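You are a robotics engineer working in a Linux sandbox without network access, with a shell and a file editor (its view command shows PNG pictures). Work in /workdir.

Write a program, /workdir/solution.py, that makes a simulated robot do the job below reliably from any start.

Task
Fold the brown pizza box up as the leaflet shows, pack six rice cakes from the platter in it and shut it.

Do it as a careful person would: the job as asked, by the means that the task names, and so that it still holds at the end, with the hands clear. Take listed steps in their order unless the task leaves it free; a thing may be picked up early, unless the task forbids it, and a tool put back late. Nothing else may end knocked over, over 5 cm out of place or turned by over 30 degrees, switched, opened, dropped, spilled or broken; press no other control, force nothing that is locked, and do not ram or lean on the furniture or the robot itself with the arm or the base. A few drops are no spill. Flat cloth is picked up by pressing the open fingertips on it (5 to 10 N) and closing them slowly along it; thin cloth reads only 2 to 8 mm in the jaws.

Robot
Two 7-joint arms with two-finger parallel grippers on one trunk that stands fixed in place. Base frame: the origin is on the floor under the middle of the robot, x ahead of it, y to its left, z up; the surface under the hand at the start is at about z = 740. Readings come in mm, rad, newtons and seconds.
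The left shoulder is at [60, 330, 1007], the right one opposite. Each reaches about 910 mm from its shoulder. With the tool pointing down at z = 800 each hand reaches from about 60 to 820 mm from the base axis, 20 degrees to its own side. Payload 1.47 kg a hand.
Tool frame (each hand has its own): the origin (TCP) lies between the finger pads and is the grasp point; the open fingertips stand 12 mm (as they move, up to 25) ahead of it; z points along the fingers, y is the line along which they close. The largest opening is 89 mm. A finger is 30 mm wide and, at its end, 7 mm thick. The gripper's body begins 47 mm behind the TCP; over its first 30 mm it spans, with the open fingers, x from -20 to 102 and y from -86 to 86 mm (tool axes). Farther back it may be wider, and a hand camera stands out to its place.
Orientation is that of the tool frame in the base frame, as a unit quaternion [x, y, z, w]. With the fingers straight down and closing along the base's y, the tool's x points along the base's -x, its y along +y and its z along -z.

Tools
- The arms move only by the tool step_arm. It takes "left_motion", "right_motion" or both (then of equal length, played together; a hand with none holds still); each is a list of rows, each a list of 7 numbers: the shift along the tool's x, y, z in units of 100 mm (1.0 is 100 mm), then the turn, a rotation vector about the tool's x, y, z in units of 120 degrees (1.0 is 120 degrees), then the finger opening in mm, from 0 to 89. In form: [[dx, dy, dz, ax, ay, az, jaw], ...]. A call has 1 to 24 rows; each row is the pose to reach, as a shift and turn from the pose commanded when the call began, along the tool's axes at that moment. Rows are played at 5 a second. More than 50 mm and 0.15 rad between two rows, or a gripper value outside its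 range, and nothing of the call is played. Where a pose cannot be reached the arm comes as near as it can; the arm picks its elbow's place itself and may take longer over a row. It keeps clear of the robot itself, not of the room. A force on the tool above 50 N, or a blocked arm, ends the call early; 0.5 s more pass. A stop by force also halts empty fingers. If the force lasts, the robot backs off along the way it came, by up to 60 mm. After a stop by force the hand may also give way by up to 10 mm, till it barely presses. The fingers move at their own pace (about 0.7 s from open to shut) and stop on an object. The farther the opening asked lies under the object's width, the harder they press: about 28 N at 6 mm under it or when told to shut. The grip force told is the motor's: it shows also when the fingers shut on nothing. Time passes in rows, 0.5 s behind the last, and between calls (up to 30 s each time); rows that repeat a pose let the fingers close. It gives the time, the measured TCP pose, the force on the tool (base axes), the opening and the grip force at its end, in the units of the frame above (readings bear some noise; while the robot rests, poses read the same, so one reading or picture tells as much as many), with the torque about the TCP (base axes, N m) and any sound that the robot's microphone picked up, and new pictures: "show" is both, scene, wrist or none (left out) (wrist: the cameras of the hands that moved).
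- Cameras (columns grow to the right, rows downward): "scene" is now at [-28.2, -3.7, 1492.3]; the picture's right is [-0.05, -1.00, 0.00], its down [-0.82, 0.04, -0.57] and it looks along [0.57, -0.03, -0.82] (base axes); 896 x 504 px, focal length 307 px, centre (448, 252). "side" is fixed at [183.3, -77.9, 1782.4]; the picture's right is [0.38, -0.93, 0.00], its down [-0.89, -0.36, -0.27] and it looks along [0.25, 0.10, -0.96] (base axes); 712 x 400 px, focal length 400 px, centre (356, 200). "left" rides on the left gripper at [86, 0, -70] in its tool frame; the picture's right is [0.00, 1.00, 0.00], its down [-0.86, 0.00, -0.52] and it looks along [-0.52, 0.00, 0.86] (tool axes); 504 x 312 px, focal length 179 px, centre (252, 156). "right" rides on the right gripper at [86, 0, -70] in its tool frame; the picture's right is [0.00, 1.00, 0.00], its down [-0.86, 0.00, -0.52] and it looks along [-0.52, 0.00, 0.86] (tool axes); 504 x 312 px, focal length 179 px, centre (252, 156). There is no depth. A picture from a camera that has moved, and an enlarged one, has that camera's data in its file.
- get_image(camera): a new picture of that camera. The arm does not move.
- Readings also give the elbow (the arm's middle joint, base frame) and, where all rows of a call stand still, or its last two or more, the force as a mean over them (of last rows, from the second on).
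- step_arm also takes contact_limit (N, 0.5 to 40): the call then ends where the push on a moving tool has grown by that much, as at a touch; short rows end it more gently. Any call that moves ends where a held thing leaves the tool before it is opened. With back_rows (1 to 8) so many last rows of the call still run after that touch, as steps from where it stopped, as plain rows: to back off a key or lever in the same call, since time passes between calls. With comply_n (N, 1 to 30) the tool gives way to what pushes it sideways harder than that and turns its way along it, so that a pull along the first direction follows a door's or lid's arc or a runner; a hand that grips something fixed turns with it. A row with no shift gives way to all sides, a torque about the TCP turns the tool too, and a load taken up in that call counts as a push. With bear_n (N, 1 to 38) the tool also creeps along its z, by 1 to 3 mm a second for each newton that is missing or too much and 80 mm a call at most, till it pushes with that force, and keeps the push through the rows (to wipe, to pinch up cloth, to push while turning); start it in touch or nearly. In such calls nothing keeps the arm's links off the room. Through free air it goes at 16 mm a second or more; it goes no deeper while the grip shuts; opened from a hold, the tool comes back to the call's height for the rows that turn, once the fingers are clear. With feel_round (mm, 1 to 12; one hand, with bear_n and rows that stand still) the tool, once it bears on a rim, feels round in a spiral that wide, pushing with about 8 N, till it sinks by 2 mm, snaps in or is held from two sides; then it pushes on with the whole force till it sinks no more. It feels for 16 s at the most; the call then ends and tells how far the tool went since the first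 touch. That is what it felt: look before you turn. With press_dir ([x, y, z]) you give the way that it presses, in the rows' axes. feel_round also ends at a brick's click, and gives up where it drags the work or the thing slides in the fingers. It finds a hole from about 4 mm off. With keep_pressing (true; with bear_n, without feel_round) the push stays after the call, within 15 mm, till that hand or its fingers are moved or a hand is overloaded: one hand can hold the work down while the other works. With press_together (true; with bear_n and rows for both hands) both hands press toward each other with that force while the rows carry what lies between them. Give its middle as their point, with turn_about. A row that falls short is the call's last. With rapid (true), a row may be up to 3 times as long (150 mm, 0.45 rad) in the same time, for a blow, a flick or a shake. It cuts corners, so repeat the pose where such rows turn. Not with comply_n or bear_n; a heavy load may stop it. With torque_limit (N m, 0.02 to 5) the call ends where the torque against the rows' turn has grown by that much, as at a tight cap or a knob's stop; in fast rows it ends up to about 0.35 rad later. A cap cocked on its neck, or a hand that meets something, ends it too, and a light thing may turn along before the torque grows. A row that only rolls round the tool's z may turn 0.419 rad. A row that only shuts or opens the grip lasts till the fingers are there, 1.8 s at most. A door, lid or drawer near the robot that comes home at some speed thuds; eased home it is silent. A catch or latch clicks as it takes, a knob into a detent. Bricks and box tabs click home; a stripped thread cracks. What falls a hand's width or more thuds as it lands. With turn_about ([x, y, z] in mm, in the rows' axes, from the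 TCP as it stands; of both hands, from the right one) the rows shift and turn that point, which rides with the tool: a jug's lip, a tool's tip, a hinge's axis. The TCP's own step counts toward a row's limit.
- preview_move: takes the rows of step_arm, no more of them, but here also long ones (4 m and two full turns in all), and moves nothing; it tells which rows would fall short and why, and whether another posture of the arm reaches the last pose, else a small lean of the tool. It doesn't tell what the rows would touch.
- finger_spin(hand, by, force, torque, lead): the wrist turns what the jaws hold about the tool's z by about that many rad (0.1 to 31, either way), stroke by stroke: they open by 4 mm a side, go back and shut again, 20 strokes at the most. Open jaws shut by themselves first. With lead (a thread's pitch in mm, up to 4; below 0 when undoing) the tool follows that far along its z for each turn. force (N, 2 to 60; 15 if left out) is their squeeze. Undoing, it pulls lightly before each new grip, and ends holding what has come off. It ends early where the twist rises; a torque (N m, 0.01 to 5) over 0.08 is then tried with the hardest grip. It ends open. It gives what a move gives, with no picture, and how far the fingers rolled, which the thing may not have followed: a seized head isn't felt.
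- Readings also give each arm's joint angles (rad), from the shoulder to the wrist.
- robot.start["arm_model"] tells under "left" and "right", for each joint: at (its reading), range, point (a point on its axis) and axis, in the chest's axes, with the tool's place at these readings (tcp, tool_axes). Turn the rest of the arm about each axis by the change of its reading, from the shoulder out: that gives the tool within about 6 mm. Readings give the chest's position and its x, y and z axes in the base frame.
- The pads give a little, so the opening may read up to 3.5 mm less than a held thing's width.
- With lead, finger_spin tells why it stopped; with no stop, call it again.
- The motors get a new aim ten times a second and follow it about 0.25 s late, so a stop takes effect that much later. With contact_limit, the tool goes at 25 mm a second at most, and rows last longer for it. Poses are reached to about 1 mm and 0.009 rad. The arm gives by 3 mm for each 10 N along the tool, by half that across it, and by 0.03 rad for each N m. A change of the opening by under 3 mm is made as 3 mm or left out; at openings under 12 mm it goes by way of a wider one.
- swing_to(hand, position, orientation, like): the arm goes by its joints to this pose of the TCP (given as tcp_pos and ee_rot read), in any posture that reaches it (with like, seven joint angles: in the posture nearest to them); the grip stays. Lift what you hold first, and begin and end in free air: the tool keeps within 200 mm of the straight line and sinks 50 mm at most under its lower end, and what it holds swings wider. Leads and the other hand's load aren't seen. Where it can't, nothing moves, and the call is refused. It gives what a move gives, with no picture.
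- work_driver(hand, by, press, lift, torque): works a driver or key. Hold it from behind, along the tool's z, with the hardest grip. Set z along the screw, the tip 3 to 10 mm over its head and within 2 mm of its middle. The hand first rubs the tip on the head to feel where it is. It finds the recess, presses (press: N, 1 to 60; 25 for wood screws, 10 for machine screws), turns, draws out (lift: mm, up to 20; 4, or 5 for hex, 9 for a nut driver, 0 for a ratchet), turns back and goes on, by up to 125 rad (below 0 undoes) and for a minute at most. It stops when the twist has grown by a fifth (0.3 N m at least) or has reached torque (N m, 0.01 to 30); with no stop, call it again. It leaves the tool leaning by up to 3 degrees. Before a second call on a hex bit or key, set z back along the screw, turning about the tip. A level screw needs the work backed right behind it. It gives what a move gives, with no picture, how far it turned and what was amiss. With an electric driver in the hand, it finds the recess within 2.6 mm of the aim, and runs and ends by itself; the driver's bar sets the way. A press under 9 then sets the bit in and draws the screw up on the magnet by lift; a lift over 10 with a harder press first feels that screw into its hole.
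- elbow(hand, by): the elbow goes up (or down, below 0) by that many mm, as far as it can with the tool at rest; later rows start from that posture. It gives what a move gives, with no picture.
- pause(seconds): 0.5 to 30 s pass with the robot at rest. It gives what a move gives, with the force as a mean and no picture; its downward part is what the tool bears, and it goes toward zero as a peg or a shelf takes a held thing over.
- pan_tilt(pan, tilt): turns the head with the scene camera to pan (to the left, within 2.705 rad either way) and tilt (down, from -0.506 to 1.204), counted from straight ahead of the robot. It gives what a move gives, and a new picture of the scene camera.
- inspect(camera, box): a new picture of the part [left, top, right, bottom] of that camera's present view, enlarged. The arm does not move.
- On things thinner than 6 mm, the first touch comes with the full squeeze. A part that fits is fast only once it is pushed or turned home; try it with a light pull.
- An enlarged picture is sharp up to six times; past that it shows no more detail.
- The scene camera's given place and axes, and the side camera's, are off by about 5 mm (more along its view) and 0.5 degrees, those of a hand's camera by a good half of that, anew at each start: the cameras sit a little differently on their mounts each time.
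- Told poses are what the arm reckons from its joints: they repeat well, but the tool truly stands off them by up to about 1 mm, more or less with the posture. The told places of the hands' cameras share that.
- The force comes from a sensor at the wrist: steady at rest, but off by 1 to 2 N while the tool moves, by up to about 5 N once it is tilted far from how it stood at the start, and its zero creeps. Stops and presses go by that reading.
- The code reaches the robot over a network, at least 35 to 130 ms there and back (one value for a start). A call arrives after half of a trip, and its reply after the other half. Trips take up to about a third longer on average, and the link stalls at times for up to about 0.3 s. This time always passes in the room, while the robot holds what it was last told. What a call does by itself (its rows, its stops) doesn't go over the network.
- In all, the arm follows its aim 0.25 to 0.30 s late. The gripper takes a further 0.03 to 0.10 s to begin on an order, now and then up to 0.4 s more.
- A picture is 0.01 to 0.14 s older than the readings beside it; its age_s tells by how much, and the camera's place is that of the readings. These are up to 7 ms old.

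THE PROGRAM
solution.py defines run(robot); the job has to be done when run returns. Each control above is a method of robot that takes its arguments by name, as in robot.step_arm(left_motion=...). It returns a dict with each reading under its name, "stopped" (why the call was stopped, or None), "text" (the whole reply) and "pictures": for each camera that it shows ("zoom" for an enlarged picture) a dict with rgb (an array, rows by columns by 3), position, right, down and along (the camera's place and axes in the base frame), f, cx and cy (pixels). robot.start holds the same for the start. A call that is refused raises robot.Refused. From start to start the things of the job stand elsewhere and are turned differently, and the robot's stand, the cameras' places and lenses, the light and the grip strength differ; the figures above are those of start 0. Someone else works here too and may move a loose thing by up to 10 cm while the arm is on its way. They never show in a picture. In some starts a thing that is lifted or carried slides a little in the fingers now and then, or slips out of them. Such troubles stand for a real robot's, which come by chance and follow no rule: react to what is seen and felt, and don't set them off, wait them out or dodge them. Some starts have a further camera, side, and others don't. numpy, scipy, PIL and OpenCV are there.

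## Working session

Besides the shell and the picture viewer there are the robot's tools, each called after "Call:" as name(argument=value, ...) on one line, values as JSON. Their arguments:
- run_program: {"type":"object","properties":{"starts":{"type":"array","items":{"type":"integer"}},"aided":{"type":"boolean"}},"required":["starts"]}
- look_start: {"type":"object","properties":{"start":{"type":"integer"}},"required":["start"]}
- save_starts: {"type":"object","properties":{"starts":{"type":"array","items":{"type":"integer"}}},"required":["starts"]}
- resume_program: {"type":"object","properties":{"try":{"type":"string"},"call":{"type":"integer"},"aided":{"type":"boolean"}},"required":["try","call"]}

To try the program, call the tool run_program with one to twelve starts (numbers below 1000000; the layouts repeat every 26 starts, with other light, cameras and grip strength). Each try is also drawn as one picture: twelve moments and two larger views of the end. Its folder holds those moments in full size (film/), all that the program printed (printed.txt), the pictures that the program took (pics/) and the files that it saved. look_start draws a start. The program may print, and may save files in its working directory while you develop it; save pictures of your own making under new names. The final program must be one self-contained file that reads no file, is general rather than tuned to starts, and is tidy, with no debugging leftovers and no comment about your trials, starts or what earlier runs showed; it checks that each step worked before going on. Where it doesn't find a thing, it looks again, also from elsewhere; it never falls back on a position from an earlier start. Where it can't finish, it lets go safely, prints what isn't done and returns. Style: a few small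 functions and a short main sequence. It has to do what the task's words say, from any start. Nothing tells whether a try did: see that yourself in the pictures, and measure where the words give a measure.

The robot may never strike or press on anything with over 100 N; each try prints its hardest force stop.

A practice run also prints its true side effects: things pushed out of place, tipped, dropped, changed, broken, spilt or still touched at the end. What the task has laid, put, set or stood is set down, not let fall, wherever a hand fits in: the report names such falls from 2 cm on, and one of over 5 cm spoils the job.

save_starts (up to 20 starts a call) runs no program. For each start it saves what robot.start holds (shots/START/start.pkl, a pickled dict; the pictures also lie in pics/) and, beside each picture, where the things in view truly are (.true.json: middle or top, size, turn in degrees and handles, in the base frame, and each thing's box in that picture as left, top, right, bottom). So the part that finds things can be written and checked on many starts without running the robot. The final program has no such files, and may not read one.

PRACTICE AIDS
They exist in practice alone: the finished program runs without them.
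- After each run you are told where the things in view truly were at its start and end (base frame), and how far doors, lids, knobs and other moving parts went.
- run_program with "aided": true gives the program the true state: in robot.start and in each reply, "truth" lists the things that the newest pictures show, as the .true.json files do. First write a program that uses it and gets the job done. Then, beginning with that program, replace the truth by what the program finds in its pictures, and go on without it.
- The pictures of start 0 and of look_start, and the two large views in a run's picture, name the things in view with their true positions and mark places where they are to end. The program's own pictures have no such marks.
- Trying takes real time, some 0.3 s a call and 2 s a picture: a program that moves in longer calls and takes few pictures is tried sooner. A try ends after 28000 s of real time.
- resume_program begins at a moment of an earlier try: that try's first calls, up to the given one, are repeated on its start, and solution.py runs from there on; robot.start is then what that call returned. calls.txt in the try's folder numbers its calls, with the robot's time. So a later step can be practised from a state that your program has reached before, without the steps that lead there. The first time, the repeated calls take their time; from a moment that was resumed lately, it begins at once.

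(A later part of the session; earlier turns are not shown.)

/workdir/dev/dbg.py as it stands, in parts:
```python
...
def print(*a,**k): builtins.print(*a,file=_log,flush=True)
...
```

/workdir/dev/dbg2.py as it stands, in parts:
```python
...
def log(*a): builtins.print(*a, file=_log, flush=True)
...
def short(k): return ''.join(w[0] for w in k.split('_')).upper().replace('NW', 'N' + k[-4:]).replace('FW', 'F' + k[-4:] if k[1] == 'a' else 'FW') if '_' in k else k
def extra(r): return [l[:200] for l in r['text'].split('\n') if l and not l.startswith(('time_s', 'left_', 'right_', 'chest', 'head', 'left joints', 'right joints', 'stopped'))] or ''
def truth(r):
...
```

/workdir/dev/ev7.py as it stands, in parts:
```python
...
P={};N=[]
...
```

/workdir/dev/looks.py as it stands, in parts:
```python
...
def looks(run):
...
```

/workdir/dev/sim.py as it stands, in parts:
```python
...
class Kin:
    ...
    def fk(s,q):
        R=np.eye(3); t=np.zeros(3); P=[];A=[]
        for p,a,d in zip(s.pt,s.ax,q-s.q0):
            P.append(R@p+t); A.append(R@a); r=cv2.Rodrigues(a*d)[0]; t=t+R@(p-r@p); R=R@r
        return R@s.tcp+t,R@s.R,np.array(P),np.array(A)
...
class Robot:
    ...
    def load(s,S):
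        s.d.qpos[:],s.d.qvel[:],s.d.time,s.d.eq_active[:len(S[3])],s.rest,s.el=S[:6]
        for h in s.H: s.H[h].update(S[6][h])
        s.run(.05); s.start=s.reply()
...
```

```bash
cd /workdir; cat > pr.sh <<'EOF'
#!/bin/bash
d=$(ls -d /workdir/runs/$1*|head -1)
grep -v "None \['stops so far[^']*'\]$" $d/log.txt | sed 's/cpu=[0-9.]* //; s/  */ /g' | cut -c1-${2:-200}
EOF
sed -i "s/'right joints', 'stopped'))\]/'right joints', 'stopped', 'stops so far'))]/" dev/dbg2.py
./pr.sh 026_start113 260 | head -62
```

```text
== 0 find the box and the cakes #0 t=0
 cakes #8 6 426,-245(1.1,-2.5,1) 426,-171(1.1,-2.5,-0) 501,-242(1.1,0.5,1) 501,-169(1.1,-0.5,1) 575,-167(0.1,1.5,2) 576,-240(1.1,2.5,1)
 x=499 y=116 yaw=0.4 edge 299.54214376724985 sh [0.88 0.88 1. 0.99 0.95 0.97] true x=500 y=116 yaw=0.0
== 1 bring the blank to the table's edge #8 t=12.8
 bring x=348 yaw=0.0
 look #17 t=32.7 x=347 y=114 yaw=0.5 sh [0.83 0.89 0.59] | err [-2. 0.1 0.5] | true 
== 2 start the far side wall #17 t=32.7
 bear left [-3.4 0.3 16.1]
 look #29 t=52.0 x=360 y=113 yaw=2.1 Fwall=13 sh [0.82 0.87 0.59] | err [-1.3 0.7 0.1] | true 
== 3 fold the near side wall #29 t=52.0
 bear left [-4.5 -0.8 26.6]
 look #33 t=58.3 x=360 y=112 yaw=2.2 sh [0.73 0.34] | err [-1.3 0.3 0.2] | true 
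 look #41 t=80.1 x=362 y=112 yaw=2.2 Nwall=87 NFE=-13 NBE=-12 sh [0.76 0.42] | err [-1.2 -0.6 0.2] | true Nwall=85 NBE=-10 NFE=-10
== 4 fold the far side wall #41 t=80.1
 bear right [-5.5 -5.1 25. ]
 look #47 t=90.8 x=360 y=114 yaw=2.2 sh [0.76 0.46] | err [-1.8 0.3 0.2] | true 
 look #55 t=112.4 x=360 y=114 yaw=2.3 Fwall=87 FFE=-17 FBE=-18 sh [0.75 0.46] | err [-1.9 0.1 0.3] | true Fwall=87 FFE=-17
== 5 fold the far back ear #55 t=112.4
 bring x=414 yaw=0.0
 look #63 t=130.5 x=414 y=113 yaw=0.3 sh [0.89 0.93 0.87] | err [-1.4 0. 0.3] | true 
 bear right [-5.3 -4.8 22.7]
 look #68 t=135.8 x=414 y=113 yaw=0.3 sh [0.78 0.8 ] | err [-1.2 -0.2 0.3] | true 
 look #73 t=147.8 x=415 y=113 yaw=0.1 FBE=91 sh [1. 0.37] | err [-0.4 -0.2 0.1] | true FBE=89
== 6 fold the near back ear #73 t=147.8
 look #78 t=162.0 x=416 y=112 yaw=-0.0 NBE=89 sh [0.6 0.59] | err [-0.1 -0.7 -0. ] | true NBE=92
== 7 fold the far front ear #78 t=162.0
 bear left [-1.7 1.2 23.7]
 look #84 t=174.1 x=414 y=112 yaw=-0.1 sh [0.76 0.69] | err [-1. -0.4 0.9] | true 
 look #89 t=185.6 x=415 y=111 yaw=0.1 FFE=94 sh [0.95 0.68] | err [ 0. -0.9 1.1] | true FFE=90
== 8 fold the near front ear #89 t=185.6
 look #94 t=200.2 x=415 y=112 yaw=-0.0 NFE=95 sh [0.97 0.53] | err [ 0. -0.4 1. ] | true NFE=92
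== 9 raise the front wall #94 t=200.2
 bring x=345 yaw=0.0
 look #103 t=219.0 x=343 y=114 yaw=0.4 sh [0.72 0.9 0.65] | err [-0.7 0.9 0.4] | true 
 bear left [-0.9 3.1 25.5]
 look #108 t=224.7 x=343 y=113 yaw=0.4 sh [0.72 0.38] | err [-1.1 0.4 0.4] | true 
 look #115 t=237.5 x=348 y=116 yaw=1.9 FW=42 sh [0.68 0.36] | err [-0.3 3. -0.1] | true FW=43
== 10 crease the front wall's top #115 t=237.5
 #118 t=248.0 None ['right hand out of reach, approached as far as the arm can: row 14 (row 14: joint 1 at its end (1 is at the shoulder); short by 2.0 mm and 0.087 rad)']
 look #121 t=251.0 x=345 y=113 yaw=2.0 WT=34 FW=38 sh [0.62 0.34] | err [-0.5 0.1 1. ] | true WT=37 FW=35
 FAILED CHECK crease the front wall's top
== 10 crease the front wall's top #121 t=251.0
 #124 t=261.3 stopped in row 12 (right hand): the held thing left the tool; the commanded pose is now the measured one ['right hand out of reach, approached as far as the arm can: row 11 (row 11: joint 1 at its end (1 is at the shoulder); short by 5.0 mm and 0
 #125 t=262.1 None ['right hand out of reach, approached as far as the arm can: row 1 (row 1: joint 1 at its end (1 is at the shoulder); short by 7.0 mm and 0.122 rad)']
 #126 t=263.0 None ['right hand out of reach, approached as far as the arm can: row 1 (row 1: joint 1 at its end (1 is at the shoulder); short by 7.0 mm and 0.122 rad)']
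 look #128 t=263.0 x=345 y=113 yaw=2.0 WT=34 FW=38 sh [0. 0.25] SEARCHED | err [-0.5 0.1 1. ] | true IW=9 WT=75 FW=30
 OVERRIDE wall_top
 LET GO step look(rig, box, **angles) ~~~~^^^^^^^^^^^^^^^^^^^^ File "solution.py", line 1108, in <lambda> old = globals()[name]; globals()[name] = lambda *a, **k: f(old, *a, **k) ~^^^^^^^^^^^^^^ File "solution.py", line 1116, in _ try: old(rig, box, **angles) 
 #129 t=271.0 None ['right hand out of reach, approached as far as the arm can: row 2 (row 2: joint 1 at its end (1 is at the shoulder); short by 24.0 mm and 0.0 rad)']
 #130 t=272.2 stopped in row 3 (left hand): the force on the tool passed its limit at 50 N (the readings are from after the ['stops so far: 1, the hardest at 50 N']
 look #135 t=275.4 x=339 y=118 yaw=2.0 sh [0.65 0.6 0.53] | err [-1. -0.1 0. ] | true WT=68 FW=17
== 10 crease the front wall's top #135 t=275.4
 bear left [ 1. 3.1 22.5]
 look #139 t=280.1 x=339 y=117 yaw=1.9 sh [0.63 0.21] | err [-1. -0.5 -0.1] | true WT=68 FW=17
 #141 t=284.1 stopped in row 3 (right hand): the force on the tool passed its limit at 72 N (the readings are from after the ['stops so far: 2, the hardest at 72 N']
 LET GO ^^^^^^^^^^^^^^^^^^^^^^^^^^^^^^^^^^^ File "solution.py", line 458, in go return self.follow({hand: [within_reach(hand, pose) for pose in way]}, step, limit) ~~~~~~~~~~~^^^^^^^^^^^^^^^^^^^^^^^^^^^^^^^^^^^^^^^^^^^^^^^^^^^^^^^^^^^^^^^^^ File "solution.py",
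 look #149 t=295.3 x=340 y=118 yaw=2.0 WT=37 FW=18 sh [0.63 0.96 0.7 ] | err [-1.4 0.1 -0. ] | true WT=40 FW=16
== 11 roll the inner wall in #149 t=295.3
 bear left [ 0.5 1.4 25.5]
 look #153 t=303.7 x=340 y=117 yaw=1.9 sh [0.8 0.39] | err [-0.8 -0.2 -0.1] | true 
 look #170 t=333.3 x=339 y=144 yaw=1.9 FW=15 WT=36 IW=-4 sh [0.73 0.92 0.66] | err [-1.2 0.6 -0.1] | true WT=33 FW=16
 FAILED CHECK roll the inner wall in
```

```bash
cd /workdir; ./pr.sh 026_start121 220 | sed -n '/== 18/,$p' | head -20; grep -h "^    cakes" runs/026_*/log.txt | grep "cakes #8 " | cut -c1-200
```

```text
== 18 pack six rice cakes #178 t=358.5
 look #184 t=369.5 x=393 y=-27 yaw=1.7 sh [0.86 0.92 0.74] | err [-1.2 1.5 -0.3] | true 
 bring x=451 yaw=0.0
 look #191 t=379.6 x=452 y=-25 yaw=0.1 sh [0.82 0.94 0.98] | err [0.2 1.8 0.1] | true 
 cakes #194 7 371,-378(-103.6,-86.3,21) 473,-290(-1.6,1.7,-0) 474,-216(-0.6,1.7,-1) 549,-290(-0.6,1.7,1) 549,-216(-0.6,1.7,-0) 624,-291(-0.6,0.7,0) 625,-216(0.4,1.7,-1)
 cakes #196 0 
 cakes #200 7 372,-377(-102.6,-85.3,22) 474,-290(-0.6,1.7,-1) 474,-216(-0.6,1.7,-2) 549,-290(-0.6,1.7,1) 549,-216(-0.6,1.7,-0) 625,-290(0.4,1.7,0) 625,-216(0.4,1.7,-1)
 cakes #202 0 
 cakes #206 7 372,-377(-102.6,-85.3,22) 474,-290(-0.6,1.7,-0) 474,-216(-0.6,1.7,-2) 549,-290(-0.6,1.7,1) 549,-216(-0.6,1.7,0) 624,-290(-0.6,1.7,0) 625,-216(0.4,1.7,-1)
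 cakes #208 0 
 cakes #212 7 372,-378(-102.6,-86.3,21) 474,-290(-0.6,1.7,-1) 474,-216(-0.6,1.7,-2) 549,-290(-0.6,1.7,0) 549,-216(-0.6,1.7,-0) 624,-290(-0.6,1.7,-0) 625,-216(0.4,1.7,-1)
 cakes #214 0 
 cakes #218 7 373,-377(-101.6,-85.3,22) 474,-290(-0.6,1.7,-0) 474,-215(-0.6,2.7,-2) 549,-290(-0.6,1.7,1) 550,-216(0.4,1.7,-1) 625,-290(0.4,1.7,0) 625,-216(0.4,1.7,-1)
 cakes #220 0 
 cakes #224 7 372,-377(-102.6,-85.3,22) 474,-290(-0.6,1.7,0) 474,-215(-0.6,2.7,-2) 549,-290(-0.6,1.7,1) 549,-216(-0.6,1.7,-0) 624,-290(-0.6,1.7,-0) 625,-216(0.4,1.7,-1)
 cakes #226 0 
 cakes #230 7 372,-378(-102.6,-86.3,20) 474,-290(-0.6,1.7,-1) 474,-216(-0.6,1.7,-2) 549,-290(-0.6,1.7,0) 549,-216(-0.6,1.7,-0) 624,-291(-0.6,0.7,-1) 625,-216(0.4,1.7,-2)
 cakes #232 0 
 cakes #236 7 372,-378(-102.6,-86.3,22) 474,-290(-0.6,1.7,-0) 474,-216(-0.6,1.7,-2) 549,-290(-0.6,1.7,1) 549,-216(-0.6,1.7,-0) 624,-290(-0.6,1.7,-0) 624,-216(-0.6,1.7,-0)
 cakes #238 0 
    cakes #8 6 425,-239(-0.2,2.5,-1) 426,-166(0.8,1.5,0) 500,-166(-0.2,1.5,0) 575,-165(-0.2,2.5,1) 500,-239(-0.2,2.5,1) 576,-242(0.8,-0.5,-1)
    cakes #8 6 525,-169(0.5,-0.7,-1) 601,-169(1.5,-0.7,-2) 525,-240(0.5,2.3,2) 601,-240(1.5,2.3,-0) 676,-167(1.5,1.3,-3) 677,-240(2.5,2.3,-2)
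    cakes #8 6 574,-243(-0.8,-1.0,6) 574,-167(-0.8,1.0,-1) 649,-165(-0.8,3.0,-0) 650,-239(0.2,3.0,-0) 724,-165(-0.8,3.0,-1) 726,-242(1.2,-0.0,-1)
    cakes #8 6 526,-241(1.3,1.1,1) 526,-168(1.3,0.1,0) 601,-241(1.3,1.1,3) 601,-167(1.3,1.1,0) 676,-240(1.3,2.1,-1) 676,-166(1.3,2.1,2)
    cakes #8 7 526,-241(0.5,1.4,2) 526,-167(0.5,1.4,-1) 600,-167(-0.5,1.4,1) 601,-240(0.5,2.4,3) 675,-239(-0.5,3.4,-1) 675,-166(-0.5,2.4,2) 531,-269(5.5,-26.6,13)
    cakes #8 7 425,-167(-0.2,0.8,1) 426,-240(0.8,1.8,0) 500,-166(-0.2,1.8,1) 501,-239(0.8,2.8,2) 575,-238(-0.2,3.8,2) 575,-165(-0.2,2.8,1) 462,-357(36.8,-115.2,15)
    cakes #8 6 426,-245(1.1,-2.5,1) 426,-171(1.1,-2.5,-0) 501,-242(1.1,0.5,1) 501,-169(1.1,-0.5,1) 575,-167(0.1,1.5,2) 576,-240(1.1,2.5,1)
    cakes #8 6 425,-219(0.0,-0.7,-1) 424,-295(-1.0,-2.7,7) 500,-294(0.0,-1.7,9) 500,-219(0.0,-0.7,-1) 575,-291(0.0,1.3,1) 576,-218(1.0,0.3,-1)
    cakes #8 6 423,-268(-1.7,0.4,-1) 422,-343(-2.7,-0.6,7) 497,-343(-2.7,-0.6,8) 498,-268(-1.7,0.4,-2) 573,-341(-1.7,1.4,-1) 573,-267(-1.7,1.4,-2)
    cakes #8 6 475,-216(0.1,1.9,-1) 550,-289(0.1,2.9,-1) 550,-216(0.1,1.9,-0) 624,-289(-0.9,2.9,-1) 624,-216(-0.9,1.9,-0) 473,-293(-1.9,-1.1,7)
    cakes #8 7 527,-294(1.5,-2.0,10) 527,-218(1.5,-0.0,-1) 541,-338(15.5,-46.0,15) 602,-218(1.5,-0.0,-1) 601,-290(0.5,2.0,1) 677,-217(1.5,1.0,-2) 678,-290(2.5,2.0,0)
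    cakes #8 7 426,-237(1.1,4.5,2) 426,-164(1.1,3.5,0) 501,-237(1.1,4.5,1) 501,-164(1.1,3.5,4) 575,-235(0.1,6.5,2) 575,-163(0.1,4.5,0) 450,-352(25.1,-110.5,10)
```

```bash
cd /workdir; cat > dev/mv.py <<'EOF'
import sys,json,glob,numpy as np
np.set_printoptions(precision=2,suppress=True,linewidth=200)
d=glob.glob(f'/workdir/runs/{sys.argv[1]}*')[0]; a,b=int(sys.argv[2]),int(sys.argv[3]); hs=sys.argv[4] if len(sys.argv)>4 else 'lr'
for l in map(json.loads,open(d+'/moves.jsonl')):
    if a<=l['n']<=b:
        for h in('left','right'):
            if h[0] in hs and (h[0] in l['rows'] or hs!='lr'):
                print(l['n'],l['t'],h[0],l['rows'].get(h[0]),np.round(l[h+'_tcp_pos']),'F',np.round(l[h+'_wrist_force'],1),'w',l[h+'_gripper_width'],'g',l[h+'_grip_force'],'q',np.array(l[h+'_joint angles']),'el',np.round(l[h+'_elbow']),(l['stopped'] or '')[:30])
EOF
./pr.sh 026_start104 220 | sed -n '3,16p'; python dev/mv.py 026_start104 15 45;  python dev/mv.py 026_start130 24 33; sed -n '30,32p' runs/026_start104/calls.txt | cut -c1-900
```

```text
 x=464 y=118 yaw=-0.2 edge 300.935195132857 sh [0.89 0.86 0.96 0.98 0.9 1. ] true x=463 y=117 yaw=0.0
== 1 bring the blank to the table's edge #8 t=11.4
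 bring x=349 yaw=0.0
 look #16 t=24.7 x=350 y=118 yaw=-0.4 sh [0.9 0.94 0.67] | err [ 0. 0.9 -0.4] | true 
== 2 start the far side wall #16 t=24.7
 bear left [-5.7 2.1 21.5]
 look #29 t=46.7 x=365 y=117 yaw=1.4 Fwall=14 sh [0.86 0.93 0.67] | err [ 0.1 0. -0.6] | true 
== 3 fold the near side wall #29 t=46.7
 #31 t=53.2 stopped in row 4 (left hand): the force on the tool passed its limit at 50 N (the readings are from after the ['stops so far: 1, the hardest at 50 N']
 LET GO ^^^^^^^^^^^^^^^^^^^^^^^^^^^^^^^^^^^^ File "solution.py", line 458, in go return self.follow({hand: [within_reach(hand, pose) for pose in way]}, step, limit) ~~~~~~~~~~~^^^^^^^^^^^^^^^^^^^^^^^^^^^^^^^^^^^^^^^^^^^^
 look #38 t=59.0 x=365 y=118 yaw=1.4 sh [0.86 0.94 0.68] | err [-0.3 0.7 -0.6] | true 
 FAILED CHECK fold the near side wall
== 3 fold the near side wall #38 t=59.0
 bear left [-3.2 2.6 34.9]
17 28.7 l 8 [466. 136. 777.] F [-0.1 -0.1 -0.1] w 0.0 g 17.5 q [ 0.85  0.28 -0.46  2.36  0.75  0.55 -0.24] el [ 161.  249. 1275.] 
18 30.1 l 4 [466. 137. 767.] F [-2.9  0.8 13.9] w 0.0 g 18.0 q [ 0.83  0.31 -0.43  2.36  0.8   0.53 -0.29] el [ 167.  245. 1271.] 
19 30.9 l 1 [466. 137. 766.] F [-5.8  2.  21.4] w 0.0 g 17.7 q [ 0.83  0.31 -0.43  2.36  0.8   0.53 -0.29] el [ 168.  245. 1271.] 
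20 34.5 r 9 [159.  99. 784.] F [-0.4 -0.4  0.1] w 0.0 g 18.1 q [ 0.97  0.36  0.63  2.29 -1.12  0.95  2.44] el [ 116. -194. 1266.] 
21 35.9 r 3 [191.  99. 739.] F [-0.3 -0.3 -0.4] w 0.0 g 17.7 q [ 0.96  0.49  0.54  2.27 -1.28  0.9   2.52] el [ 139. -169. 1244.] 
22 38.5 r 10 [256.  98. 895.] F [-3.1 -0.3 -0.5] w 0.0 g 15.9 q [ 0.77  0.06  0.59  2.29 -0.87  0.87  1.97] el [  84. -266. 1297.] 
23 41.3 l 11 [466. 137. 782.] F [-0.2 -0.1 -0.2] w 0.0 g 18.4 q [ 0.85  0.27 -0.46  2.36  0.72  0.55 -0.22] el [ 158.  253. 1277.] 
23 41.3 r 11 [191.  98. 738.] F [-0.2 -0.2  0. ] w 0.0 g 18.1 q [ 0.97  0.49  0.53  2.27 -1.28  0.89  2.52] el [ 139. -169. 1245.] 
24 43.5 l 7 [366. 248. 962.] F [ 0.  -0.3 -0.1] w 0.0 g 17.9 q [ 0.68 -0.61 -0.45  2.57 -0.14  1.1   0.35] el [ -27.  430. 1274.] 
25 44.5 r 2 [160.  98. 784.] F [-0.3 -0.2 -0.3] w 0.0 g 17.2 q [ 0.97  0.36  0.62  2.3  -1.11  0.94  2.44] el [ 115. -195. 1267.] 
26 46.7 r 8 [364. -12. 962.] F [ 0.3 -0.3 -0.5] w 0.0 g 17.8 q [ 0.68 -0.16  0.08  2.26  0.14  0.95  0.69] el [  61. -324. 1305.] 
30 51.7 l 7 [364. 155. 774.] F [ 0.   0.  -0.2] w 0.0 g 18.3 q [ 1.89 -0.5  -1.67  2.79  0.72  0.21 -0.5 ] el [ 155.  451. 1262.] 
31 53.2 l 4 [364. 156. 765.] F [-1.   1.2  3.5] w 0.0 g 0.1 q [ 1.94 -0.54 -1.74  2.79  0.71  0.17 -0.53] el [ 166.  459. 1253.] stopped in row 4 (left hand): 
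32 54.6 l 3 [362. 186. 804.] F [-0.2 -0.1 -0.2] w 0.0 g 0.2 q [ 1.45 -0.42 -1.35  2.82  0.64  0.4  -0.47] el [  98.  445. 1279.] 
33 56.6 l 6 [376. 247. 962.] F [ 0.  -0.1 -0.2] w 0.0 g 0.0 q [ 0.6  -0.56 -0.38  2.55 -0.08  1.07  0.33] el [ -23.  411. 1281.] 
34 57.8 r 3 [ 364.  -20. 1011.] F [ 0.3 -0.2 -0.6] w 0.0 g 17.0 q [ 0.67 -0.22  0.07  2.17  0.13  1.1   0.69] el [  47. -335. 1304.] 
35 59.0 r 3 [384. -13. 962.] F [ 0.8  0.3 -0.5] w 0.0 g 18.5 q [ 0.66 -0.11  0.07  2.2   0.14  0.96  0.63] el [  73. -315. 1304.] 
39 67.2 l 7 [363. 156. 774.] F [-0.3 -0.5 -0.2] w 0.0 g 0.1 q [ 1.96 -0.35 -1.69  2.75  1.04  0.33 -0.74] el [ 148.  409. 1280.] 
40 68.6 l 4 [364. 158. 764.] F [-3.5  2.1 34.7] w 0.3 g 0.3 q [ 2.03 -0.41 -1.77  2.75  1.03  0.26 -0.77] el [ 163.  422. 1271.] 
43 72.0 r 9 [173.  91. 785.] F [-0.3 -0.5  0. ] w 0.0 g 18.0 q [ 0.88  0.34  0.68  2.34 -1.17  0.92  2.43] el [ 122. -204. 1270.] 
44 73.2 r 3 [205.  93. 741.] F [-0.5 -0.3 -0.1] w 0.0 g 18.3 q [ 0.91  0.47  0.55  2.3  -1.33  0.87  2.51] el [ 145. -177. 1248.] 
45 77.8 r 20 [294.  94. 789.] F [-10.2  -6.4  14.3] w 0.0 g 16.6 q [ 0.36  0.44  0.72  2.16 -0.45  0.69  1.36] el [ 198. -241. 1256.] 
24 42.6 l 7 [367. 248. 961.] F [ 0.2 -0.3 -0.2] w 0.0 g 21.3 q [ 0.64 -0.6  -0.41  2.57 -0.11  1.09  0.33] el [ -28.  422. 1276.] 
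25 43.8 r 2 [161.  99. 784.] F [-0.2  0.4 -0.1] w 0.0 g 21.1 q [ 1.02  0.35  0.57  2.3  -1.1   0.93  2.43] el [ 110. -195. 1268.] 
26 46.0 r 8 [366. -12. 962.] F [-0.1  0.   0. ] w 0.0 g 21.0 q [ 0.72 -0.16  0.04  2.26  0.14  0.95  0.69] el [  63. -325. 1305.] 
30 50.8 l 7 [362. 155. 775.] F [ 0.9 -0.2 -0.9] w 0.0 g 21.0 q [ 1.91 -0.43 -1.66  2.77  0.89  0.26 -0.63] el [ 152.  432. 1271.] 
31 52.3 l 4 [361. 156. 764.] F [0.6 1.  2.8] w 0.0 g 0.1 q [ 1.98 -0.49 -1.74  2.77  0.88  0.21 -0.66] el [ 165.  442. 1262.] stopped in row 4 (left hand): 
32 53.5 l 3 [361. 185. 803.] F [ 0.9 -0.1 -1.1] w 0.0 g 0.1 q [ 1.42 -0.35 -1.29  2.81  0.79  0.44 -0.57] el [  97.  423. 1287.] 
33 55.5 l 6 [376. 246. 961.] F [ 0.1 -0.2 -0.3] w 0.0 g 0.1 q [ 0.57 -0.55 -0.35  2.55 -0.06  1.07  0.31] el [ -25.  405. 1282.] 
30 51.7 s step_arm
31 53.2 s step_arm
32 54.6 s step_arm
```

```bash
cd /workdir; python - <<'EOF'
import json,numpy as np,pickle,sys
sys.path.insert(0,'dev')
from scipy.spatial.transform import Rotation as Ro
from sim import Kin
np.set_printoptions(precision=2,suppress=True,linewidth=200)
st=pickle.load(open('shots/0/start.pkl','rb')); K=Kin(st['arm_model']['left']); print(K.lim.T); print(Kin(st['arm_model']['right']).lim.T)
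for l in map(json.loads,open('runs/026_start104/moves.jsonl')):
    if l['n'] in(24,30,31,39,40):
        q=np.array(l['left_joint angles']); p,R,P,A=K.fk(q); z=Ro.from_quat(l['left_ee_rot']).apply([0,0,1])
        print(l['n'],l['left_tcp_pos'],p,z,'wrist',P[5],np.linalg.norm(P[5]-P[1]),P[1])
EOF
grep -n "left_joint\|^press left" runs/025_start0/log.txt | head -3; python - <<'EOF'
import json
for l in map(json.loads,open('/workdir/runs/025_start0/looks.jsonl')):
    if l['tag'] in('pressed','held','max','== 8 crease_front','== 7 raise_front'): print(l['tag'],l['t'],l['readings']['left_joint angles'],l['readings']['right_joint angles'],l['readings']['right_tcp_pos'])
EOF
python dev/mv.py 026_start113 100 127 r;python dev/mv.py 026_start111 112 127 r;python dev/mv.py 026_start104 118 134 r
```

```text
[[-3.05 -2.02 -3.05 -0.05 -3.05 -1.66 -3.05]
 [ 3.05  2.06  3.05  3.16  3.05  3.11  3.05]]
[[-3.05 -2.02 -3.05 -0.05 -3.05 -1.66 -3.05]
 [ 3.05  2.06  3.05  3.16  3.05  3.11  3.05]]
24 [366.1, 248.3, 962.1] [366.07 248.45 962.05] [-0.   -0.14 -0.99] wrist [ 295.25  308.77 1202.85] 306.83682767268743 [  60.  330. 1007.]
30 [364.1, 155.3, 774.5] [363.25 155.23 774.37] [ 0.01 -0.6  -0.8 ] wrist [295.27 273.72 993.42] 242.29221873881605 [  60.  330. 1007.]
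31 [363.5, 156.4, 764.7] [363.54 156.75 764.77] [ 0.01 -0.61 -0.79] wrist [295.36 274.59 984.1 ] 242.87834856187516 [  60.  330. 1007.]
39 [363.3, 155.9, 773.9] [362.96 156.36 773.76] [ 0.01 -0.6  -0.8 ] wrist [ 304.71  263.26 1001.4 ] 253.70821219025868 [  60.  330. 1007.]
40 [363.9, 157.6, 764.0] [364.17 157.88 763.74] [ 0.02 -0.61 -0.79] wrist [306.   263.96 991.79] 255.1661325498039 [  60.  330. 1007.]
4:press left [-3.   2.1 21.4]
7:press left [-0.8 -0.3 25.6]
23:press left [ 0.8  1.  22. ]
pressed 36.9 [1.895, -0.668, -1.874, 2.843, -0.215, 0.073, 0.188] [0.908, 0.499, 0.593, 2.278, -1.311, 0.918, 2.538] [190.8, 95.8, 738.8]
held 49.7 [1.895, -0.67, -1.876, 2.841, -0.216, 0.075, 0.187] [0.3, 0.459, 0.777, 2.169, -0.506, 0.696, 1.382] [293.7, 92.0, 787.6]
pressed 60.7 [2.686, -0.644, -2.21, 1.85, -0.456, 1.124, 0.7] [-0.209, 0.742, 1.093, 2.41, 0.791, -0.133, -0.239] [363.9, 70.2, 764.0]
held 74.3 [2.524, -0.328, -2.087, 2.428, -0.52, 0.607, 0.888] [-0.208, 0.742, 1.091, 2.409, 0.789, -0.129, -0.241] [363.7, 70.6, 764.0]
held 120.5 [1.651, -1.03, -1.967, 2.789, -1.127, 0.344, 0.719] [-0.11, 0.038, 0.822, 2.3, 0.112, 0.728, 0.613] [398.1, -17.7, 881.8]
== 7 raise_front 154.5 [1.653, -1.028, -1.969, 2.787, -1.129, 0.34, 0.721] [0.965, -0.154, -0.339, 2.491, 0.096, 0.717, 0.56] [376.5, -77.7, 881.8]
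max 162.4 [1.655, -1.026, -1.97, 2.787, -1.129, 0.337, 0.723] [1.826, 0.962, -0.99, 1.74, 0.274, 1.396, 0.672] [355.7, -3.3, 790.0]
== 8 crease_front 165.6 [1.653, -1.028, -1.969, 2.787, -1.127, 0.34, 0.719] [2.382, 0.213, -1.604, 2.361, 0.339, 0.789, 0.489] [357.7, -21.7, 866.2]
held 276.9 [1.379, -1.038, -1.868, 2.628, -0.654, 0.613, 0.157] [1.339, 0.625, -0.26, 1.936, 1.496, 0.389, -0.246] [334.8, 214.6, 763.2]
held 288.5 [0.798, -1.084, -1.826, 2.983, -0.88, 0.789, 0.12] [1.337, 0.627, -0.26, 1.934, 1.497, 0.389, -0.25] [336.1, 214.9, 763.1]
held 300.6 [1.002, -1.108, -1.721, 2.801, -0.869, 0.808, 0.251] [1.335, 0.627, -0.258, 1.934, 1.499, 0.387, -0.253] [336.1, 215.0, 763.1]
100 219.0 r None [430. -20. 961.] F [ 0.  -0.3  0.4] w 0.0 g 20.6 q [ 1.06 -0.01 -0.41  2.1   0.13  0.97  0.59] el [ 100. -301. 1301.] 
104 222.4 r None [430. -19. 961.] F [-0.2 -0.4  0.2] w 0.0 g 20.8 q [ 1.06 -0.01 -0.41  2.1   0.13  0.97  0.59] el [ 100. -301. 1301.] 
105 223.9 r None [429. -19. 961.] F [-0.2 -0.5  0.3] w 0.0 g 19.8 q [ 1.06 -0.01 -0.41  2.1   0.13  0.97  0.59] el [ 100. -301. 1301.] 
106 224.7 r None [429. -19. 961.] F [ 0.  -0.3  0.1] w 0.0 g 20.5 q [ 1.06 -0.01 -0.41  2.1   0.13  0.97  0.59] el [ 100. -301. 1301.] 
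109 228.3 r 9 [208. -72. 780.] F [ 0.9 -0.2  0.2] w 0.0 g 20.5 q [ 0.84 -0.14  0.48  2.89 -1.23  0.56  2.44] el [  46. -310. 1304.] 
110 230.3 r 3 [239. -72. 735.] F [0.8 0.  0.4] w 0.0 g 20.5 q [ 0.75  0.13  0.42  2.78 -1.64  0.6   2.72] el [ 109. -255. 1291.] 
111 233.6 r 13 [256.  15. 835.] F [-5.9 -3.2 -0.6] w 0.0 g 19.8 q [ 0.8  -0.05  0.46  2.6  -1.02  0.65  2.11] el [  65. -291. 1302.] 
112 235.4 r 6 [230. -72. 788.] F [0.6 0.1 0.5] w 0.0 g 19.3 q [ 0.77 -0.16  0.46  2.88 -1.25  0.53  2.37] el [  43. -314. 1304.] 
113 237.5 r 7 [358. -16. 962.] F [0.  0.3 0.2] w 0.0 g 20.1 q [ 1.16 -0.2  -0.37  2.28  0.03  0.95  0.76] el [  74. -346. 1304.] 
116 242.9 r 7 [353. -80. 837.] F [-1.4 -0.7  0.6] w 30.0 g 0.1 q [ 1.83 -0.62 -1.44  2.77  0.8   0.24 -0.46] el [ 152. -476. 1249.] 
117 244.1 r 3 [352. -28. 790.] F [-1.5 -0.9  0.2] w 30.0 g 0.0 q [ 2.29 -0.86 -1.74  2.68  0.85 -0.07 -0.56] el [ 249. -467. 1191.] 
118 248.0 r 18 [351.  -6. 794.] F [-1.6 -3.4  6.7] w 3.6 g 10.0 q [ 3.07 -1.37 -1.61  1.85 -1.32  1.99  1.75] el [ 351. -299. 1064.] 
119 251.0 r 11 [352. -41. 863.] F [-0.5  0.  -0.2] w 24.1 g 0.1 q [ 2.3  -1.66 -1.32  2.44 -1.44  1.52  1.58] el [ 293. -514.  994.] 
122 256.4 r 3 [352. -53. 856.] F [-0.8 -0.5  0.3] w 30.0 g 0.0 q [ 2.16 -1.69 -1.38  2.53 -1.46  1.4   1.51] el [ 265. -545.  983.] 
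123 257.8 r 3 [351. -28. 790.] F [-0.6 -0.5  0.4] w 30.0 g 0.0 q [ 2.22 -1.65 -1.6   2.5  -1.63  1.25  1.54] el [ 278. -531.  982.] 
124 261.3 r 14 [351. -11. 790.] F [1.1 0.  3. ] w 7.6 g 1.6 q [ 3.06 -1.46 -1.56  1.84 -1.36  2.07  1.76] el [ 354. -301. 1041.] stopped in row 12 (right hand)
125 262.1 r 2 [351. -11. 790.] F [ 1.8 -0.4  3.1] w 7.6 g 1.2 q [ 3.06 -1.46 -1.56  1.84 -1.36  2.07  1.76] el [ 354. -301. 1041.] 
126 263.0 r 11 [351. -11. 790.] F [ 1.9 -0.1  3. ] w 7.6 g 1.3 q [ 3.06 -1.46 -1.56  1.84 -1.36  2.07  1.76] el [ 354. -301. 1041.] 
112 228.0 r 7 [357. -15. 961.] F [-0.1 -0.1  0.1] w 0.0 g 20.9 q [ 1.16 -0.19 -0.36  2.28  0.03  0.95  0.77] el [  74. -345. 1304.] 
115 233.2 r 7 [352. -76. 838.] F [0.4 0.4 0. ] w 29.9 g 0.0 q [ 1.82 -0.55 -1.39  2.76  0.87  0.28 -0.48] el [ 146. -457. 1262.] 
116 234.4 r 3 [351. -26. 790.] F [0.  0.2 0.6] w 29.9 g 0.1 q [ 2.33 -0.8  -1.73  2.66  0.95 -0.04 -0.61] el [ 246. -452. 1205.] 
117 238.6 r 18 [353.  -5. 794.] F [-1.4 -0.9  2.7] w 7.3 g 1.6 q [ 3.06 -1.38 -1.6   1.85 -1.33  2.    1.76] el [ 351. -300. 1061.] stopped in row 15 (right hand)
118 239.4 r 4 [353.  -5. 794.] F [-1.2 -1.2  2.4] w 7.3 g 1.7 q [ 3.07 -1.38 -1.6   1.85 -1.33  2.    1.76] el [ 351. -300. 1061.] 
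119 240.2 r 12 [353.  -5. 794.] F [-1.2 -0.8  2. ] w 7.3 g 1.9 q [ 3.07 -1.38 -1.6   1.85 -1.33  2.    1.76] el [ 351. -300. 1061.] 
122 245.6 r 13 [374. -50. 791.] F [0.  0.4 0.4] w 0.0 g 18.1 q [ 1.94 -1.68 -1.79  2.54 -1.58  0.87  1.23] el [ 212. -582.  963.] 
123 249.0 r 14 [372.  34. 816.] F [ 0.5 -1.5  7.9] w 0.0 g 18.2 q [ 2.25 -1.67 -1.7   2.42 -1.67  0.85  1.47] el [ 283. -524.  970.] 
124 251.4 r None [372.  34. 815.] F [ 0.5 -0.4  7.3] w 0.0 g 18.1 q [ 2.25 -1.67 -1.7   2.41 -1.67  0.85  1.47] el [ 283. -523.  970.] 
125 252.7 r None [372.  34. 813.] F [1.4 0.3 3.7] w 0.0 g 18.5 q [ 2.25 -1.67 -1.71  2.41 -1.67  0.85  1.47] el [ 284. -523.  970.] 
126 255.1 r 9 [337.   2. 785.] F [-0.1 -0.1  0.5] w 0.0 g 18.8 q [ 2.1  -1.7  -1.82  2.55 -1.77  0.84  1.47] el [ 249. -554.  956.] 
127 257.5 r 9 [337.   2. 785.] F [ 0.5 -4.6  0.3] w 0.0 g 18.2 q [ 2.1  -1.7  -1.82  2.55 -1.77  0.84  1.47] el [ 250. -553.  957.] 
118 238.0 r 13 [258.  17. 833.] F [-7.5 -3.2 -2.6] w 0.0 g 14.3 q [-0.02 -0.12  1.28  2.6  -0.93  0.59  2.05] el [  42. -279. 1300.] 
119 239.8 r 6 [232. -68. 788.] F [-0.6  0.5 -0.3] w 0.0 g 13.5 q [ 0.09 -0.35  1.18  2.9  -0.95  0.32  2.17] el [ -26. -289. 1289.] 
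120 242.0 r 7 [360. -14. 962.] F [-0.1  0.2 -0.4] w 0.0 g 13.8 q [ 0.82 -0.18 -0.05  2.27  0.11  0.95  0.71] el [  62. -332. 1305.] 
123 246.8 r 7 [359. -76. 841.] F [ 1.6 -0.7 -2.1] w 30.0 g 0.0 q [ 1.07 -0.1  -0.64  2.67  1.33  0.69 -0.76] el [  94. -334. 1303.] 
124 248.1 r 3 [357. -25. 791.] F [ 1.6 -0.5 -2.2] w 30.0 g 0.0 q [ 1.13  0.18 -0.55  2.56  1.68  0.74 -0.94] el [ 127. -254. 1287.] 
125 252.5 r 18 [355.   3. 790.] F [-4.4  1.3  6.3] w 5.6 g 2.5 q [ 1.59  0.79 -0.67  1.71  0.01  1.39  0.89] el [  88.  -92. 1184.] 
126 254.2 r 11 [356.  -4. 794.] F [-0.4  0.7  2.6] w 6.9 g 0.4 q [ 1.63  0.54 -0.72  2.01  0.07  1.06  0.83] el [  84. -144. 1238.] stopped in row 4 (right hand):
127 256.4 r 7 [356. -15. 866.] F [-0.1  0.4 -0.2] w 23.8 g 0.1 q [ 1.55  0.02 -0.74  2.34  0.03  0.77  0.75] el [  96. -287. 1299.] 
130 261.8 r 8 [381. -49. 792.] F [ 1.5 -0.1 -1.9] w 0.0 g 18.0 q [ 2.44 -0.44 -1.88  2.57  1.08  0.24 -0.61] el [ 199. -381. 1266.] 
131 265.3 r 14 [378.  35. 815.] F [-0.6 -4.3  7.2] w 0.0 g 17.5 q [ 2.73 -0.47 -1.94  2.45  1.01  0.13 -0.38] el [ 218. -346. 1259.] 
132 267.7 r None [379.  35. 814.] F [ 0.  -2.5  7. ] w 0.0 g 18.1 q [ 2.73 -0.48 -1.94  2.45  1.01  0.13 -0.38] el [ 219. -346. 1258.] 
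133 269.2 r None [379.  36. 813.] F [ 1.5 -0.9  0.8] w 0.0 g 18.1 q [ 2.74 -0.49 -1.95  2.45  1.01  0.12 -0.38] el [ 221. -346. 1257.] 
134 271.6 r 9 [344.   1. 785.] F [ 1.7 -1.  -2.1] w 0.0 g 18.4 q [ 2.63 -0.57 -1.84  2.54  1.33  0.02 -0.75] el [ 233. -369. 1246.] 
```

```bash
cd /workdir; ls; ls dev; wc -l dev/p*.py dev/final.py
```

```text
dev
my
pics
pr.sh
runs
sheet.py
shots
solution.py
start0
a1.py
a2.py
a3.py
a4.py
a5.py
ck.py
data.py
dbg.py
dbg2.py
e1.py
e2.py
e3.py
e4.py
e5.py
e6.py
e7.py
e8.py
ed.py
ev1.py
ev2.py
ev3.py
ev3.sh
ev4.py
ev4.sh
ev5.py
ev6.py
ev7.py
final.py
flt.sh
geo.py
l2.py
layouts.json
lib0.py
lib1.py
loc.py
looks.py
main1.py
mc.py
mk.sh
mv.py
p1_model.py
p2_see.py
p3_rig.py
p4_steps.py
pv.py
see.py
see_old.py
sim.py
sim_old.py
sim_old2.py
st.py
sv.py
t0.py
t1.py
t2.py
t3.py
t4.py
tools.py
x1.py
  132 dev/p1_model.py
  225 dev/p2_see.py
  224 dev/p3_rig.py
  486 dev/p4_steps.py
   30 dev/pv.py
 1067 dev/final.py
 2164 total
```

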